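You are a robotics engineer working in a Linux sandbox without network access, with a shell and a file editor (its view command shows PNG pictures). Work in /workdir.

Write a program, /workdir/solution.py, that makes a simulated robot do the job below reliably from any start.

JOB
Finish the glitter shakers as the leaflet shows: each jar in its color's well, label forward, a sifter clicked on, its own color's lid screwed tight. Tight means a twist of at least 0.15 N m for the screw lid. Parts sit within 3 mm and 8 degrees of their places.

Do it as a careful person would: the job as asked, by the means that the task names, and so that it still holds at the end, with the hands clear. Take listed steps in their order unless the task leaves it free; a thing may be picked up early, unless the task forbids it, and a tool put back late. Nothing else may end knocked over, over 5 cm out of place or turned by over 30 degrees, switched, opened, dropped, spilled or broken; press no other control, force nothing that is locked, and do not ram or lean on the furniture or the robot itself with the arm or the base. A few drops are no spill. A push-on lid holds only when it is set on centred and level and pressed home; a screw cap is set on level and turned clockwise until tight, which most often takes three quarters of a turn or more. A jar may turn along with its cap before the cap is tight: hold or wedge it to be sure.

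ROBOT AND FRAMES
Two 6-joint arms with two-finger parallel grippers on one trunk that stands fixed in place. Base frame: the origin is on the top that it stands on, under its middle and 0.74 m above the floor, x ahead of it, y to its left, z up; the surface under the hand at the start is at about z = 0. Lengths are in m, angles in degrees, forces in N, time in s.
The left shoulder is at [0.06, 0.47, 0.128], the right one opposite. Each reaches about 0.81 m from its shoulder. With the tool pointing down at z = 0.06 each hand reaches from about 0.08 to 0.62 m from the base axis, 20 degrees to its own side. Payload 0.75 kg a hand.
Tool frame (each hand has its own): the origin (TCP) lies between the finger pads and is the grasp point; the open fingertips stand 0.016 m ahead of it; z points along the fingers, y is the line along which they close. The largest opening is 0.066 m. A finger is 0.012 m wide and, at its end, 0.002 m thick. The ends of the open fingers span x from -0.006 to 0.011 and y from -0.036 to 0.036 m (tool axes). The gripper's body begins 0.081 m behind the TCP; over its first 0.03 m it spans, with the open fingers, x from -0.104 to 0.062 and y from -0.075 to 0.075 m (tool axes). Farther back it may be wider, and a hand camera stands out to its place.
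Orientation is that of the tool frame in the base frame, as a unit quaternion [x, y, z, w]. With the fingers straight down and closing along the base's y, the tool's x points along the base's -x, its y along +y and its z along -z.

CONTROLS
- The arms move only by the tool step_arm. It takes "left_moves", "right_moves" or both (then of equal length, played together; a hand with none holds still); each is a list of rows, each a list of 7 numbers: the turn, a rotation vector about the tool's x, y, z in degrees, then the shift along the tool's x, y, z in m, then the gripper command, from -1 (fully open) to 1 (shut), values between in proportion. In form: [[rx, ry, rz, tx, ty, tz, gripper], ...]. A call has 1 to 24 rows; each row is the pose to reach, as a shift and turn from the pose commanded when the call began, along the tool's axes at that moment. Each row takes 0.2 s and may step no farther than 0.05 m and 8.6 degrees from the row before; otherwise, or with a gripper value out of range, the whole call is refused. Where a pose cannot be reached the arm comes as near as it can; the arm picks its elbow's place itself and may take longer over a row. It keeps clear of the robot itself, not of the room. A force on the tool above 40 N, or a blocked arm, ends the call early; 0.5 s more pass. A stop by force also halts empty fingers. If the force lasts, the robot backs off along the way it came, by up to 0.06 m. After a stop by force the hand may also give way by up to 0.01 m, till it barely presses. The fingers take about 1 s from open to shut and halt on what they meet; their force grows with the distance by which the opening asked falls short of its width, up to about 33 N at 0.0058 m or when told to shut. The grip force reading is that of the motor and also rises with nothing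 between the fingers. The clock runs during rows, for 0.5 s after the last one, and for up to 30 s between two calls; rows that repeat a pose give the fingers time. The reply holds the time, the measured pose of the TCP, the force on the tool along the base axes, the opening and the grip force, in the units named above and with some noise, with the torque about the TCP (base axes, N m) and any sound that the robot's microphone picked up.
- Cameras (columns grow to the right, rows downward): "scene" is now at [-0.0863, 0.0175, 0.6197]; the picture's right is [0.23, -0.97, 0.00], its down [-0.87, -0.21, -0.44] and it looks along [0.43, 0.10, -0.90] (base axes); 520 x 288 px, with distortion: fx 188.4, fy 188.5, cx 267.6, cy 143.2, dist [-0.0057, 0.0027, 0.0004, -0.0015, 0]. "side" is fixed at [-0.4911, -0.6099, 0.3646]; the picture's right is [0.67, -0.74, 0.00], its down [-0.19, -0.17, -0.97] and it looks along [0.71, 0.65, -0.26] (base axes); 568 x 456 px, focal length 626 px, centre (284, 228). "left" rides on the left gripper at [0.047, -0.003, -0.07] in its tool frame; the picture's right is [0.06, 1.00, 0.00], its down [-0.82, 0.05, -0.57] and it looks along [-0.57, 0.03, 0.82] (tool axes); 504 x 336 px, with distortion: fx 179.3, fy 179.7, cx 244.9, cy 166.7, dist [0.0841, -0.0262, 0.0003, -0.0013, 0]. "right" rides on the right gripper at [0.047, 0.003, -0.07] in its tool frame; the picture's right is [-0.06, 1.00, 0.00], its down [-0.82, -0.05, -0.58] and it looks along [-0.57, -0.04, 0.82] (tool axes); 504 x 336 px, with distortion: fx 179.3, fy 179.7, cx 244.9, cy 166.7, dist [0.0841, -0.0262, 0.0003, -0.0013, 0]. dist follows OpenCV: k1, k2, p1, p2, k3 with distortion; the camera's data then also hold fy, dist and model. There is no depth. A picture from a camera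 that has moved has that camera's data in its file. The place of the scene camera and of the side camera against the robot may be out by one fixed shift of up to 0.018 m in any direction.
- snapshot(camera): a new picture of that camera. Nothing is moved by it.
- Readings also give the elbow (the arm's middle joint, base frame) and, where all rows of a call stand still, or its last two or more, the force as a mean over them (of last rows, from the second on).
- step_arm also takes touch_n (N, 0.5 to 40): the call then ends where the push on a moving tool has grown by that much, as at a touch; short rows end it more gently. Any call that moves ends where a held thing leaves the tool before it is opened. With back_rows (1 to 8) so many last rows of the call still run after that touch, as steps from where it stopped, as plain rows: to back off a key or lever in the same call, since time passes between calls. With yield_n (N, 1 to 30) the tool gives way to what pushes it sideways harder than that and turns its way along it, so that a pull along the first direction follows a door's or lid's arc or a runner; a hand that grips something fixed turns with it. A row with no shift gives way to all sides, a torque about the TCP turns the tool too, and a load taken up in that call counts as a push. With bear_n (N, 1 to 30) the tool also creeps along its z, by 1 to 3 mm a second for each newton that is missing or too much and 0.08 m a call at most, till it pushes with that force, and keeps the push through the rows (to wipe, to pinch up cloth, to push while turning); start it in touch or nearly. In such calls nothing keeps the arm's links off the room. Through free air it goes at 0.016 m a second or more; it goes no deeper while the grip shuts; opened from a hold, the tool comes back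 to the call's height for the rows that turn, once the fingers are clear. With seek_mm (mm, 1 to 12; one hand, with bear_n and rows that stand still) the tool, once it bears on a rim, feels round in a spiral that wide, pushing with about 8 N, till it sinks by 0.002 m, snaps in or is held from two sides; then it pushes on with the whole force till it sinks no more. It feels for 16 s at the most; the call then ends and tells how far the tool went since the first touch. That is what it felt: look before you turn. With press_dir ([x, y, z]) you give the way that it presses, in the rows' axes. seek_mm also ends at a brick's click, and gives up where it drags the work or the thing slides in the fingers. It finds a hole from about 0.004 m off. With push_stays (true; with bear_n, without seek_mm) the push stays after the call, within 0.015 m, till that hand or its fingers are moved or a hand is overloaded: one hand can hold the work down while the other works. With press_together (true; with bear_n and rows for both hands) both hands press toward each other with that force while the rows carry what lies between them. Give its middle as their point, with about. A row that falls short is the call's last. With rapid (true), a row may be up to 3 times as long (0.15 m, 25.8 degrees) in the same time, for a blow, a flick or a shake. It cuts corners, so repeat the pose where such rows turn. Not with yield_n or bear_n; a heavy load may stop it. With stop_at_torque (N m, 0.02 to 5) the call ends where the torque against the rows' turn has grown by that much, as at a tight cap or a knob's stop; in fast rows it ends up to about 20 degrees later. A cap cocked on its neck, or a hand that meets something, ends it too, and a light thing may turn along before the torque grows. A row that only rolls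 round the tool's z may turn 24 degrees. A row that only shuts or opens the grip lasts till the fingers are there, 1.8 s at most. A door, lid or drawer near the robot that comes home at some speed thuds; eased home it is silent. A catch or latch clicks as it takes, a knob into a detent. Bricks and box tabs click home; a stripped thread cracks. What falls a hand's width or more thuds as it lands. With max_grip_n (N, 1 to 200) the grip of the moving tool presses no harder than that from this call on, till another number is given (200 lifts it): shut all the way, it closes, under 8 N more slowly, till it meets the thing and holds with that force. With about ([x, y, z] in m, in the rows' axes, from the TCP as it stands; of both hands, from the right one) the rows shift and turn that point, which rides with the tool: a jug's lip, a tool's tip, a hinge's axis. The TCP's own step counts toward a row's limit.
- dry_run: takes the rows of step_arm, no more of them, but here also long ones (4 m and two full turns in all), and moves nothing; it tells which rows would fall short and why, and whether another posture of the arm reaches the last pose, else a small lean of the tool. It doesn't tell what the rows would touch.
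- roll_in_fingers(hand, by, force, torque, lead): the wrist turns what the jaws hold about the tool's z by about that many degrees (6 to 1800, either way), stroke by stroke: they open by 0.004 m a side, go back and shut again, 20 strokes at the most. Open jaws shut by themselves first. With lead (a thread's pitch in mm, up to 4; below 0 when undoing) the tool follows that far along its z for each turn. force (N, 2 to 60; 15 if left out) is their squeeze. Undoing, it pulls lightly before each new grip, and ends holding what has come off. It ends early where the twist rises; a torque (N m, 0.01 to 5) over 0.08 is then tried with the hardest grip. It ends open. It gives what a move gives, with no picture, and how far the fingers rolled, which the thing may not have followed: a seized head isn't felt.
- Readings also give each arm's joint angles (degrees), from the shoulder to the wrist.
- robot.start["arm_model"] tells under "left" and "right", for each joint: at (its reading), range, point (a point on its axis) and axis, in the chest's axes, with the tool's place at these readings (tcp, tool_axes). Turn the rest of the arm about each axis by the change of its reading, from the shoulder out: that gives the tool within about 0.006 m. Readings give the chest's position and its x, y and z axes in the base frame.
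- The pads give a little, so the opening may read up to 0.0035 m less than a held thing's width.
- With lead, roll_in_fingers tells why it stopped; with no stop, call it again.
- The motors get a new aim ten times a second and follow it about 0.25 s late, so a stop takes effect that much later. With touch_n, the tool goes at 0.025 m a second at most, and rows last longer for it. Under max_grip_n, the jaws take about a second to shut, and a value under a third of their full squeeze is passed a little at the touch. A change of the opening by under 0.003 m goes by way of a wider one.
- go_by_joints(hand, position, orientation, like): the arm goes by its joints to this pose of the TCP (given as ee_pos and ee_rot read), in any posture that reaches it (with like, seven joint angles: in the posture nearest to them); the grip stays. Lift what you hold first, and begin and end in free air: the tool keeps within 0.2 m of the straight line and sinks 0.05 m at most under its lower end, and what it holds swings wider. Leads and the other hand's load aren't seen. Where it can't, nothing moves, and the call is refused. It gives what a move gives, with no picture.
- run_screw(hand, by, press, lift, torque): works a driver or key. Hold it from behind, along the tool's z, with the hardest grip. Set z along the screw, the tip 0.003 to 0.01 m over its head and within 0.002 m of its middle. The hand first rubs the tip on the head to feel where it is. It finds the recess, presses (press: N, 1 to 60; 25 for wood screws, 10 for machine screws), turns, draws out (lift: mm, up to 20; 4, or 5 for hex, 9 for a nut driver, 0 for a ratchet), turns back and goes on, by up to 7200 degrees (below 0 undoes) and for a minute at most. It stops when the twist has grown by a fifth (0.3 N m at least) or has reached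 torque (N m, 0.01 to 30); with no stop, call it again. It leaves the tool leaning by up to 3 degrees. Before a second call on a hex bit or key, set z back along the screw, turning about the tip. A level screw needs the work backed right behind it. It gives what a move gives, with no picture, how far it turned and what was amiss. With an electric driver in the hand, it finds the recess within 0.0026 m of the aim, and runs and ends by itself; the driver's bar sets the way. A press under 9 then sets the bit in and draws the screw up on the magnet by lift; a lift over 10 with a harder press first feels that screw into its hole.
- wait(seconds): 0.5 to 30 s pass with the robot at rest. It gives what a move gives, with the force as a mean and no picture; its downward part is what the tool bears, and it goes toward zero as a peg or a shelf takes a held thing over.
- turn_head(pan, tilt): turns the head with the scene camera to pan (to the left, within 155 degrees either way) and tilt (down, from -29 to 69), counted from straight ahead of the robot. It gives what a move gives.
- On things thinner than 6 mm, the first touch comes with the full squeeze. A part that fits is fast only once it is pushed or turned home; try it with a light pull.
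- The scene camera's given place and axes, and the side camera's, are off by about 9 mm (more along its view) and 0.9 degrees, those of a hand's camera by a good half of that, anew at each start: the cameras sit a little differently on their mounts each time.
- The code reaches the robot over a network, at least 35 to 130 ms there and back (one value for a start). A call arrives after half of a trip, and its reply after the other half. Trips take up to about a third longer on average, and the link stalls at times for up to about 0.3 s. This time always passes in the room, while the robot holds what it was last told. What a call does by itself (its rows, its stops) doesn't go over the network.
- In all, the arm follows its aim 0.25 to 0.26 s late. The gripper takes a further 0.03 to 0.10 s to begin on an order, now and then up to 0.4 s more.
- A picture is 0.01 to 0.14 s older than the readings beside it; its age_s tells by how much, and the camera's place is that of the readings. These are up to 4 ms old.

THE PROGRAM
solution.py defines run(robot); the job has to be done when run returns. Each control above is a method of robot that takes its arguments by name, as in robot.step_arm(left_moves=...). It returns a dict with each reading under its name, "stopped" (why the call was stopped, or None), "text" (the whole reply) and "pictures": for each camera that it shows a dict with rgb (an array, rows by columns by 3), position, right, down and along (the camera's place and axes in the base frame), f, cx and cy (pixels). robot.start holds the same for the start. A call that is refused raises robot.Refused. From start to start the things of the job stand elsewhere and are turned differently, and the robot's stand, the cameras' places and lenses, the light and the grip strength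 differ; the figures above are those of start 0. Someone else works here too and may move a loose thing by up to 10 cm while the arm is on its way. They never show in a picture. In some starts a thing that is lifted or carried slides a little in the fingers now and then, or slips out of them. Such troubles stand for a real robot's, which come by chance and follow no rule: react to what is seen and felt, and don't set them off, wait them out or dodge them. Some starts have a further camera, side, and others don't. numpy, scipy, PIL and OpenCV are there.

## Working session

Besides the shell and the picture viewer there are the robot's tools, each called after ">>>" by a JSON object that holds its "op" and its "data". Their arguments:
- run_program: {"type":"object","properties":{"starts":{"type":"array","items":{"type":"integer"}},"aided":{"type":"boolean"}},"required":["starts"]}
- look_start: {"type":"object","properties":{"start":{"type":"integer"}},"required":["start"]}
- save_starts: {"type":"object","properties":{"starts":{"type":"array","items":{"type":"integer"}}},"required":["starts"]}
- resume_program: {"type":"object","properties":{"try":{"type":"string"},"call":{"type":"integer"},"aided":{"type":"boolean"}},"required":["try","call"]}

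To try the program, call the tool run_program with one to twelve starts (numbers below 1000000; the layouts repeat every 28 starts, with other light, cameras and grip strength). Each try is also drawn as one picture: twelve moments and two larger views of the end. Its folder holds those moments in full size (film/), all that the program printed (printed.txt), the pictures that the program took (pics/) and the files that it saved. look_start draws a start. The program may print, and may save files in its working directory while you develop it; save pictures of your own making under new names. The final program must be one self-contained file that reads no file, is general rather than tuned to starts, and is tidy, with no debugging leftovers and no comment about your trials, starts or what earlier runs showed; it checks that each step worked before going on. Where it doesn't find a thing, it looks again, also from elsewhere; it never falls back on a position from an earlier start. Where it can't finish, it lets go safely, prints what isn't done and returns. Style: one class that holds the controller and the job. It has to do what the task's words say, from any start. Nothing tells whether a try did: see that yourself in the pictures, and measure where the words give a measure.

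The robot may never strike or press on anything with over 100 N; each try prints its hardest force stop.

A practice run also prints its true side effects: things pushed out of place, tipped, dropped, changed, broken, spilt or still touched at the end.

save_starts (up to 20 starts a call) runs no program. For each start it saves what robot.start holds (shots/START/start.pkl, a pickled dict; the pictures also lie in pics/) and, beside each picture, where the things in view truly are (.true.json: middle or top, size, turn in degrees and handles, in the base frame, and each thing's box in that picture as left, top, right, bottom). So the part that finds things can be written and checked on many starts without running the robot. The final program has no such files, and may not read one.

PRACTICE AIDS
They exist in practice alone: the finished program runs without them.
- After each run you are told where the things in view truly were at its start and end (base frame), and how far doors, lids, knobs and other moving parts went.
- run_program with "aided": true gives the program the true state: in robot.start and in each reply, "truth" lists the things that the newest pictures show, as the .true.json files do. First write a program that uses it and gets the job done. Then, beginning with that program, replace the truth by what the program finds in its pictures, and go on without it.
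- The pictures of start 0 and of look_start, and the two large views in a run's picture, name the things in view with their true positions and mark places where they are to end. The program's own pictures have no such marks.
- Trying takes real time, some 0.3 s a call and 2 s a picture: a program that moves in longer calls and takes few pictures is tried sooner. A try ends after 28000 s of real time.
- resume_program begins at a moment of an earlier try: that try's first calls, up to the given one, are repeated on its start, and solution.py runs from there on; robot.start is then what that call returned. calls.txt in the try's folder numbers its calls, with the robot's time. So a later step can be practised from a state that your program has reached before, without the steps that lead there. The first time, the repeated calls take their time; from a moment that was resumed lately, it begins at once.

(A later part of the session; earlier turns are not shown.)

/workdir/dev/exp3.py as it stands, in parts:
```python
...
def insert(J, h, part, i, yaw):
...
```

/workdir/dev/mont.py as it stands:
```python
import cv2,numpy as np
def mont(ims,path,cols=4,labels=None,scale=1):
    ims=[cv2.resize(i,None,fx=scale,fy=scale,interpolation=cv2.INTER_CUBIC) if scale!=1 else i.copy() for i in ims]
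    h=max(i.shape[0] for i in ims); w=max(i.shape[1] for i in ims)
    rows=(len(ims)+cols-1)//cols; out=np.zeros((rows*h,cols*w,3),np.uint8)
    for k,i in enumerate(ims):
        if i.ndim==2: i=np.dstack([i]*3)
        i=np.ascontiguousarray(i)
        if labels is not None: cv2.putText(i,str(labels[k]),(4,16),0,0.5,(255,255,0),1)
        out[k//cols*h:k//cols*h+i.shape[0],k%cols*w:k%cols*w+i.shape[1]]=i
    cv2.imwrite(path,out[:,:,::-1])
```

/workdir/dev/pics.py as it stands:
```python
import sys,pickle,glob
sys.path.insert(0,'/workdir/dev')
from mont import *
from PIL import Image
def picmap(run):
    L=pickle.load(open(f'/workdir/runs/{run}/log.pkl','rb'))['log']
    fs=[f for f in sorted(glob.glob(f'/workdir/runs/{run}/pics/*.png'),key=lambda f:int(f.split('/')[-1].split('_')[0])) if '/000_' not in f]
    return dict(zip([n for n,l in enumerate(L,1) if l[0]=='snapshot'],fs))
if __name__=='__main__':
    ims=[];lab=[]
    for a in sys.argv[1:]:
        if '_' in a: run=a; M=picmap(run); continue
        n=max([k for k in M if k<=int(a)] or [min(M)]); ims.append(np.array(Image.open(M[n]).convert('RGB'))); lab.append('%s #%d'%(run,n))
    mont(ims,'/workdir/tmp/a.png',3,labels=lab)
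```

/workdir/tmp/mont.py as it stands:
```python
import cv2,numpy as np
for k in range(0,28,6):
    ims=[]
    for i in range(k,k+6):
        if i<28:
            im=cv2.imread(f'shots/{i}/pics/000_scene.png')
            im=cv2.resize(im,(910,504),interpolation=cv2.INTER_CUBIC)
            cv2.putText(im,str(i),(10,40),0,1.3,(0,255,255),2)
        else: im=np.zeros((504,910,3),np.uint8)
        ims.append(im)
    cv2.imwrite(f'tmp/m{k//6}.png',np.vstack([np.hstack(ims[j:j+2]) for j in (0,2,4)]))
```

```bash
cd /workdir && ls tmp runs; ls runs/009_start28 | head; cat tmp/det.py; cat shots/0/pics/*scene*.true.json | head -c 3500
```

```text
runs:
003_start0
004_start0
004_start24
004_start5
005_start16
005_start22
005_start3
005_start6
006_start1
006_start19
006_start3
007_start0
007_start1
007_start17
007_start19
008_start1
008_start19
008_start6
009_start28
009_start30
009_start31
009_start32
009_start33
009_start35
009_start37
009_start39
009_start44
009_start48
009_start52
009_start55

tmp:
a.png
b.png
big.py
det.py
det2.py
det28.pkl
det37.pkl
ext.py
face.py
fing.py
fing2.py
fr.py
jt.py
lab.py
lab2.py
lab28.pkl
lab3.py
lab37.pkl
lagfit.py
leaf.py
m0.png
m1.png
m2.png
m3.png
m4.png
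mont.py
o1.txt
o2.txt
obs0.pkl
obs0b.pkl
obs24.pkl
obs24b.pkl
obs5.pkl
obs5b.pkl
plan_test.py
reach.py
rect.py
summ.py
t1.py
t2.py
t3.py
t4.py
calls.txt
film
film.png
log.pkl
out.txt
pics
printed.txt
solution.py
import sys,time; sys.path.insert(0,'/workdir/dev')
exec(open('/workdir/dev/lib.py').read()); exec(open('/workdir/dev/aid.py').read())
from replay import *
from mont import mont
np.set_printoptions(precision=2, suppress=True, linewidth=200)
out=[]
for s in map(int,sys.argv[1:]):
    R=Replay(f'009_start{s}'); J=ShakerJob(R); V=R.views(J,59); T=R.truth(); t0=time.process_time()
    J.find_furniture(V[0]); n=[J.calibrate(h,[v for v in V if v.name==h]) for h in HANDS]
    for v in V: J.aim_view(v)
    t1=time.process_time()
    grid=level_grid([-.1,-.62],[.72,.66],.002)
    for k in RADIUS:
        for spot,yaw in likely_places(V,grid,k,0,J.screens(V[0]),10):
            c=J.examine(V,k,0,spot,yaw)
            t=min([x for x in T if NAMES.get(x['name']) in RADIUS],key=lambda x:norm((x['centre']-c.place)[:2])); d=norm((t['centre']-c.place)[:2])
            true=d<.012 and NAMES[t['name']]==k
            out.append((s,k,true,c.merit,c.weight,*c.tint,c.rough,d,wrap(c.yaw-t['yaw']*DEG,np.pi/2)/DEG,float(distance_to(J.obstacles([x for x in J.things if x.kind=='tray'])+robot_solids(),c.place+UP*.004))))
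    print(s,'%.1f'%(time.process_time()-t1),end=' ')
pickle.dump(out,open(f'tmp/det{sys.argv[1]}.pkl','wb'))
{"time_s": 0.0, "things": [{"name": "shaker caddy", "centre": [0.32, 0.065, 0.019], "size": [0.3, 0.084, 0.038], "yaw": -54.0, "tilt": 0, "foot_top_z": [0.0, 0.038], "box": [239, 94, 322, 142]}, {"name": "glitter jar", "centre": [0.34, 0.409, 0.048], "size": [0.041, 0.041, 0.087], "yaw": 18.0, "tilt": 0, "foot_top_z": [0.004, 0.091], "box": [186, 81, 204, 103]}, {"name": "glitter jar", "centre": [0.148, 0.268, 0.044], "size": [0.041, 0.041, 0.087], "yaw": 48.0, "tilt": 0, "foot_top_z": [0.0, 0.087], "box": [202, 132, 222, 155]}, {"name": "glitter jar", "centre": [0.254, 0.306, 0.048], "size": [0.041, 0.041, 0.087], "yaw": -142.0, "tilt": 0, "foot_top_z": [0.004, 0.091], "box": [204, 104, 221, 127]}, {"name": "glitter jar", "centre": [0.086, 0.04, 0.044], "size": [0.041, 0.041, 0.087], "yaw": 7.0, "tilt": 0, "foot_top_z": [0.0, 0.087], "box": [268, 166, 282, 185]}, {"name": "sifter", "centre": [0.034, -0.114, 0.005], "size": [0.036, 0.036, 0.01], "yaw": -1.0, "tilt": 0, "foot_top_z": [0.0, 0.01], "box": [313, 199, 325, 212]}, {"name": "screw lid", "centre": [0.034, -0.264, 0.011], "size": [0.043, 0.043, 0.021], "yaw": -11.0, "tilt": 0, "foot_top_z": [0.0, 0.021], "box": [361, 208, 379, 225]}, {"name": "sifter", "centre": [0.277, -0.371, 0.005], "size": [0.036, 0.036, 0.01], "yaw": 79.0, "tilt": 0, "foot_top_z": [0.0, 0.01], "box": [394, 147, 406, 158]}, {"name": "screw lid", "centre": [0.386, -0.196, 0.015], "size": [0.043, 0.043, 0.021], "yaw": 123.0, "tilt": 0, "foot_top_z": [0.004, 0.025], "box": [344, 110, 358, 123]}, {"name": "sifter", "centre": [0.215, -0.192, 0.009], "size": [0.036, 0.036, 0.01], "yaw": -112.0, "tilt": 0, "foot_top_z": [0.004, 0.014], "box":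 [342, 152, 353, 162]}, {"name": "screw lid", "centre": [0.147, -0.029, 0.011], "size": [0.043, 0.043, 0.021], "yaw": 155.0, "tilt": 0, "foot_top_z": [0.0, 0.021], "box": [292, 158, 305, 172]}, {"name": "sifter", "centre": [0.285, -0.264, 0.009], "size": [0.036, 0.036, 0.01], "yaw": -62.0, "tilt": 0, "foot_top_z": [0.004, 0.014], "box": [363, 139, 375, 149]}, {"name": "screw lid", "centre": [0.349, -0.277, 0.015], "size": [0.043, 0.043, 0.021], "yaw": 90.0, "tilt": 0, "foot_top_z": [0.004, 0.025], "box": [366, 122, 381, 135]}, {"name": "shaker leaflet", "centre": [0.57, 0.05, 0.133], "size": [0.42, 0.193, 0.265], "yaw": -90.0, "tilt": 0, "foot_top_z": [0.0, 0.265], "box": [243, -1, 373, 99]}, {"name": "lid tray", "centre": [0.315, -0.235, 0.005], "size": [0.2, 0.29, 0.01], "yaw": -90.0, "tilt": 0, "foot_top_z": [0.0, 0.01], "box": [330, 100, 391, 179]}, {"name": "jar tray", "centre": [0.326, 0.348, 0.005], "size": [0.2, 0.2, 0.01], "yaw": -96.0, "tilt": 0, "foot_top_z": [0.0, 0.01], "box": [177, 80, 244, 132]}]}
```

View /workdir/start0/pics/000_scene.png

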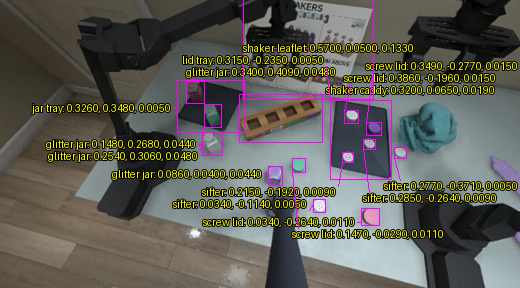

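```bash
cd /workdir && cat tmp/lab3.py tmp/lab2.py tmp/det2.py dev/mont.py dev/plot.py; cat runs/009_start28/calls.txt | head -70 | cut -c1-150
```

```text
import sys,pickle; sys.path.insert(0,'dev')
exec(open('/workdir/dev/lib.py').read())
from mont import mont; from plot import *
O=pickle.load(open('tmp/lab28.pkl','rb'))+pickle.load(open('tmp/lab37.pkl','rb')); ims=[]
q=lambda o:o['size']/np.sqrt(o['cos'])*1000
JT=dict(pink=[.5,.17],white=[.1,.02],green=[-.3,-.13],purple=[.28,.4])
def feat(o):
    im=o['im']; lab=im[15:30,9:32]; ref=im[48:62,9:32][o['ok'][48:62,9:32]]
    if len(ref)<100: return None
    d=np.median(tint(lab),(0,1))-np.median(tint(ref),0)
    way=dict(pink=[-.8,-.6],white=[.5,-.85],green=[1,0],purple=[-.2,-1])[o['col']]
    lv=np.log(im.mean(-1)+12)[14:42]; text=(lv[:,6:10].mean()+lv[:,31:35].mean())/2-lv[:,13:28].mean()
    lv=np.log(im.mean(-1)+12)[48:62]; text0=(lv[:,6:10].mean()+lv[:,31:35].mean())/2-lv[:,13:28].mean()
    return q(o),d@way,text-text0,*d
for a,b,xl,yl in((0,1,(1.5,6),(-.2,.8)),(1,2,(-.1,.3),(-.2,.3))):
  for col in COLOURS:
    F=[(o['f']==0,*f) for o in O if o['col']==col and (f:=feat(o))]; F=np.array(F,float); F=F[(F[:,1]<4)|(a==0)]; t=F[:,0]>0; F=F[:,1:]
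    ims.append(panel([(F[~t,a],F[~t,b],'b'),(F[t,a],F[t,b],'r')],xl if col=='white' or a==0 else(-.2,.8),yl if col!='white' or a else(-.1,.25),(330,250),col))
mont(ims,'tmp/a.png',4)
for s in sorted({o['s'] for o in O}):
    print(s,[(o['f'],round(q(o),1),np.round([np.median(tint(o['im'][10:28,k*72+24:k*72+60]),(0,1))@[1,-1] for k in range(4)],1).tolist()) for f in(0,1) for o in sorted([o for o in O if o['col']=='caddy' and o['s']==s and o['f']==f and o['ok'].mean()>.7],key=q)[:1]])
import sys,pickle,numpy as np,cv2; sys.path.insert(0,'dev')
from mont import mont
O=pickle.load(open('tmp/lab28.pkl','rb'))+pickle.load(open('tmp/lab37.pkl','rb')); ims=[]
N=lambda o:np.clip(o['im']*215/np.percentile(o['im'],98)*(.4+.6*o['ok'][...,None]),0,255).astype(np.uint8)
q=lambda o:o['size']/np.sqrt(o['cos'])
for col in('white','pink','green','purple'):
    for f in(0,1):
        L=sorted([o for o in O if o['col']==col and (o['f']>0)==f],key=q); L=[L[k] for k in np.linspace(0,len(L)*.7,24).astype(int)]
        ims+=[N(o) for o in L]
        if col=='white': print([round(q(o)*1000,1) for o in L])
mont(ims,'tmp/a.png',24,scale=1.3)
ims=[N(max([o for o in O if o['col']=='caddy' and o['f']==0 and o['s']==s],key=lambda o:o['ok'].mean()/q(o))) for s in sorted({o['s'] for o in O})]
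mont(ims,'tmp/b.png',4); a=cv2.imread('tmp/a.png'); b=cv2.imread('tmp/b.png'); b=cv2.resize(b,(a.shape[1],b.shape[0])); cv2.imwrite('tmp/a.png',np.vstack([a,b]))
import sys,pickle; sys.path.insert(0,'dev')
from plot import *; from mont import mont
O=pickle.load(open('tmp/det28.pkl','rb'))+pickle.load(open('tmp/det37.pkl','rb')); ims=[]
for k in('jar','sifter','lid'):
    X=np.array([o[2:] for o in O if o[1]==k],float); X=X[X[:,-1]>.012]; t=X[:,0]>0; print(k,t.sum(),'yaw err',np.abs(X[t,7]).max() if k=='jar' else '')
    for a,b,xl,yl,n in((1,2,(0,1),(0,6),'merit/weight'),(3,4,(-1,1),(-.6,1),'tint'),(1,5,(0,1),(0,.2),'merit/rough')):
        ims.append(panel([(X[~t,a],X[~t,b],'b'),(X[t,a],X[t,b],'r')],xl,yl,(400,260),k+' '+n))
mont(ims,'tmp/a.png',3)
import cv2,numpy as np
def mont(ims,path,cols=4,labels=None,scale=1):
    ims=[cv2.resize(i,None,fx=scale,fy=scale,interpolation=cv2.INTER_CUBIC) if scale!=1 else i.copy() for i in ims]
    h=max(i.shape[0] for i in ims); w=max(i.shape[1] for i in ims)
    rows=(len(ims)+cols-1)//cols; out=np.zeros((rows*h,cols*w,3),np.uint8)
    for k,i in enumerate(ims):
        if i.ndim==2: i=np.dstack([i]*3)
        i=np.ascontiguousarray(i)
        if labels is not None: cv2.putText(i,str(labels[k]),(4,16),0,0.5,(255,255,0),1)
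        out[k//cols*h:k//cols*h+i.shape[0],k%cols*w:k%cols*w+i.shape[1]]=i
    cv2.imwrite(path,out[:,:,::-1])
import cv2,numpy as np
COL=dict(r=(220,0,0),b=(0,0,230),g=(0,150,0),k=(0,0,0),m=(200,0,200),c=(0,170,170))
def panel(series,xl=None,yl=None,size=(260,200),title='',line=False):
    W,H=size; im=np.full((H,W,3),255,np.uint8)
    xs=np.concatenate([s[0] for s in series]); ys=np.concatenate([s[1] for s in series])
    xl=xl or (xs.min(),xs.max()+1e-9); yl=yl or (ys.min(),ys.max()+1e-9)
    P=lambda x,y:(int(30+(x-xl[0])/(xl[1]-xl[0])*(W-36)),int(H-14-(y-yl[0])/(yl[1]-yl[0])*(H-22)))
    for y in np.linspace(*yl,5): cv2.line(im,P(xl[0],y),P(xl[1],y),(215,)*3); cv2.putText(im,'%.3g'%y,(0,P(0,y)[1]+3),0,.3,(0,0,0))
    for x in np.linspace(*xl,3): cv2.putText(im,'%.3g'%x,(P(x,0)[0]-14,H-3),0,.3,(0,0,0))
    for s in series:
        pts=[P(x,y) for x,y in zip(s[0],s[1])]
        for k,p in enumerate(pts): cv2.circle(im,p,int(s[3][k]) if len(s)>3 else 2,COL[s[2]],-1)
        if line: cv2.polylines(im,[np.array(pts)],False,COL[s[2]])
    cv2.putText(im,title,(40,12),0,.4,(0,0,0)); return im
1 0.9 s go_by_joints
2 4.8 s step_arm
3 8.6 s step_arm
4 9.4 s go_by_joints
5 12.5 s step_arm
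6 15.5 s step_arm
7 16.7 s turn_head
8 16.7 s snapshot
9 21.5 s step_arm
10 21.6 s snapshot
11 23.3 s step_arm
12 23.4 s snapshot
13 25.2 s step_arm
14 25.2 s snapshot
15 27.0 s step_arm
16 27.1 s snapshot
17 28.6 s step_arm
18 28.7 s snapshot
19 32.1 s step_arm
20 32.1 s snapshot
21 35.5 s step_arm
22 35.6 s snapshot
23 37.3 s step_arm
24 37.4 s snapshot
25 40.8 s step_arm
26 40.8 s snapshot
27 44.8 s step_arm
28 44.9 s snapshot
29 48.0 s step_arm
30 48.1 s snapshot
31 52.2 s step_arm
32 52.2 s snapshot
33 55.8 s step_arm
34 60.6 s step_arm
35 60.7 s snapshot
36 62.5 s step_arm
37 62.5 s snapshot
38 64.3 s step_arm
39 64.3 s snapshot
40 66.1 s step_arm
41 66.2 s snapshot
42 67.8 s step_arm
43 67.8 s snapshot
44 71.2 s step_arm
45 71.2 s snapshot
46 74.7 s step_arm
47 74.8 s snapshot
48 76.6 s step_arm
49 76.6 s snapshot
50 80.0 s step_arm
51 80.1 s snapshot
52 84.1 s step_arm
53 84.1 s snapshot
54 87.3 s step_arm
55 87.4 s snapshot
56 91.3 s step_arm
57 91.4 s snapshot
58 95.0 s step_arm
59 98.8 s step_arm
60 99.5 s step_arm
61 100.3 s step_arm
62 101.0 s step_arm
63 101.8 s step_arm
64 102.5 s step_arm
65 103.3 s step_arm
66 104.1 s step_arm
67 104.8 s step_arm
68 106.4 s wait
69 107.9 s wait
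70 109.5 s wait
```

```bash
cd /workdir && cat > tmp/sv.py <<'E'
import sys; sys.path.insert(0,'/workdir/dev')
from pics import *
M=picmap(sys.argv[1]); ks=sorted(M)[:25]
ims=[np.array(Image.open(M[k]).convert('RGB')) for k in ks[1:13]]
mont(ims,'/workdir/tmp/a.png',4,labels=[str(k) for k in ks[1:13]])
E
python3 tmp/sv.py 009_start28
```

```text
(no output)
```

View /workdir/tmp/a.png

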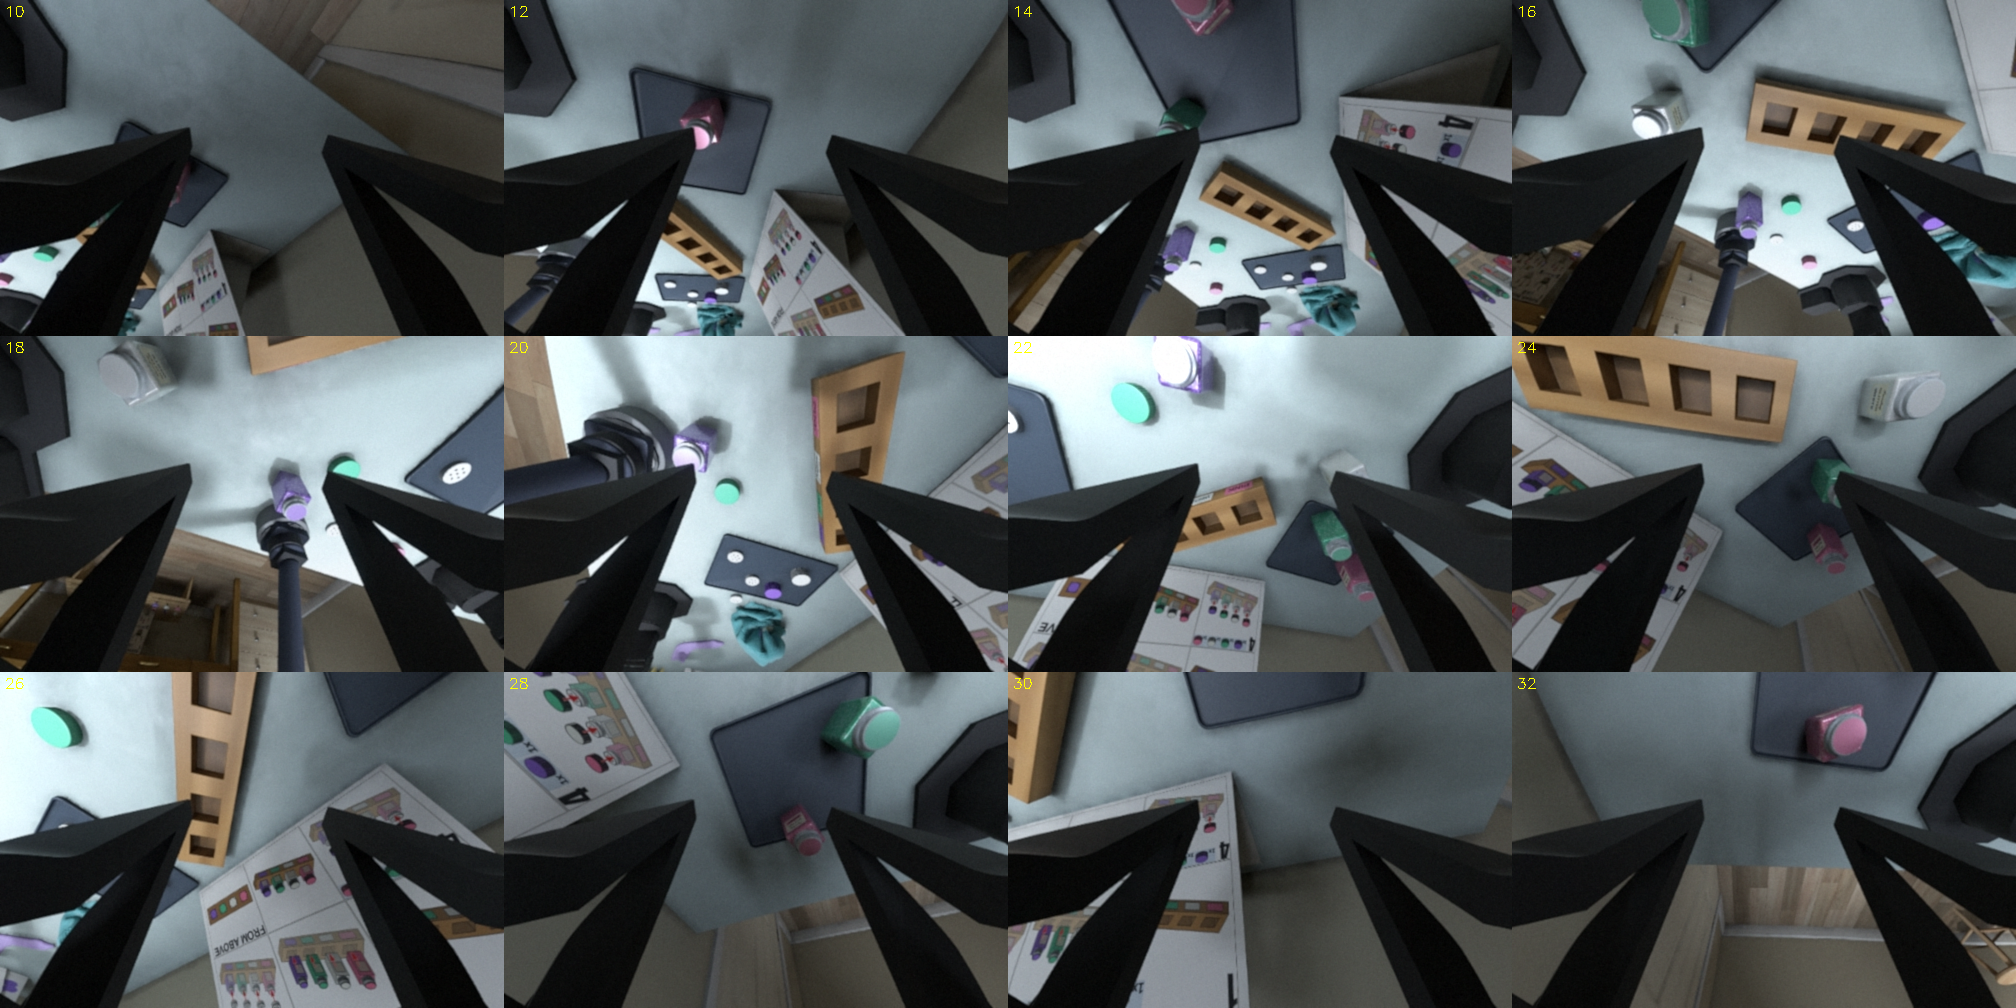

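```bash
cd /workdir && cat tmp/lab.py; grep -n "def find_furniture" -A150 runs/009_start28/solution.py | head -20; cat tmp/leaf.py | head -30
```

```text
exec(open('/workdir/dev/calview.py').read())
out=[]
for s in map(int,sys.argv[1:]):
    J,V,T=calibrated(s)
    for t in [t for t in J.things if t.kind=='jar']:
        col=COLOURS[norm(J.look_of(V,t)[0]-np.array([[.5,.17],[.1,.02],[-.3,-.13],[.28,.4]])).argmin()]
        for f in range(4):
            A=turn(2,t.yaw+f*np.pi/2); x,z=np.meshgrid(np.arange(-.02,.0201,.001),np.arange(.072,-.0001,-.001))
            P=t.place+np.stack([x,0*x-JAR_HALF,z],-1)@A.T; c=P[27,20]
            for v in V:
                d=norm(v.place-c); cos=-(v.place-c)@A[:,1]/d; px=project(v,P)
                ok=in_picture(v,px)&~hidden(v.place,P,J.screens(v,[t]))
                if cos>.2 and ok[8:45,5:36].mean()>.9: out.append(dict(s=s,col=col,f=f,cos=cos,size=d/v.focal[0],im=sample(v.smooth,px),ok=ok,cast=v.cast,name=v.name,jar=id(t)))
    for f in range(2):
        A=turn(2,J.caddy.yaw+f*np.pi); x,z=np.meshgrid(np.arange(-.15,.1501,.001),np.arange(.038,-.0001,-.001)); P=J.caddy.place+np.stack([x,0*x-.042,z],-1)@A.T; c=P[19,150]
        for v in V:
            d=norm(v.place-c); cos=-(v.place-c)@A[:,1]/d; px=project(v,P); ok=in_picture(v,px)&~hidden(v.place,P,J.screens(v,[J.caddy]))
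            if cos>.15 and ok.mean()>.3: out.append(dict(s=s,col='caddy',f=f,cos=cos,size=d/v.focal[0],im=sample(v.smooth,px),ok=ok,cast=v.cast,name=v.name))
pickle.dump(out,open(f'tmp/lab{sys.argv[1]}.pkl','wb'))
exec(open('/workdir/dev/calview.py').read())
import pickle
from plot import *
C={}
for s in (28,30,33,44):
    J,V,T=calibrated(s); C[s]=(J,V)
res=[]
for yb in (-.099,-.0965,-.094,-.091):
  for zb in (0,.003):
    for yt in np.arange(.0,.07,.005):
        m=[]
        E=loop([[-.21,yb,zb],[.21,yb,zb],[.21,yt,.265],[-.21,yt,.265]],.012)
        for J,V in C.values():
            L=[t for t in J.things if t.kind=='leaflet'][0]
            m+=[agreement(v,E,L.place,turn(2,L.yaw),0) for v in V]
        res.append((np.sum(m),yb,zb,yt))
print(np.array(sorted(res)[::-1][:6])*[1,1000,1000,1000])
X=[]
for J,V in C.values():
    for t in J.things:
        if t.kind!='tray': continue
        for v in V[1:]:
            A=turn(2,t.yaw); E=rectangle(*t.half,0.0,.012); pts,px,nm=drawn(v,E,t.place,A)
            ok=in_picture(v,px)&(norm(pts-v.place)<.42)&~hidden(v.place,pts+UP*.011,J.obstacles([x for x in J.things if x.kind=='tray']))
            out=np.c_[E[:,4],-E[:,3],0*E[:,0]]@A.T
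            st=np.arange(-.014,.014,.0005); prof=sample(v.smooth,project(v,pts[:,None]+out[:,None]*st[:,None])).mean(-1)
            g=np.diff(prof,axis=1); e=(st[1:]-.00025)[g.argmax(1)]
            sl=((pts-v.place)*out).sum(1)/v.place[2]
            X+=list(np.c_[sl,e*1000][ok&in_picture(v,project(v,pts+out*.014))])
X=np.array(X)
```

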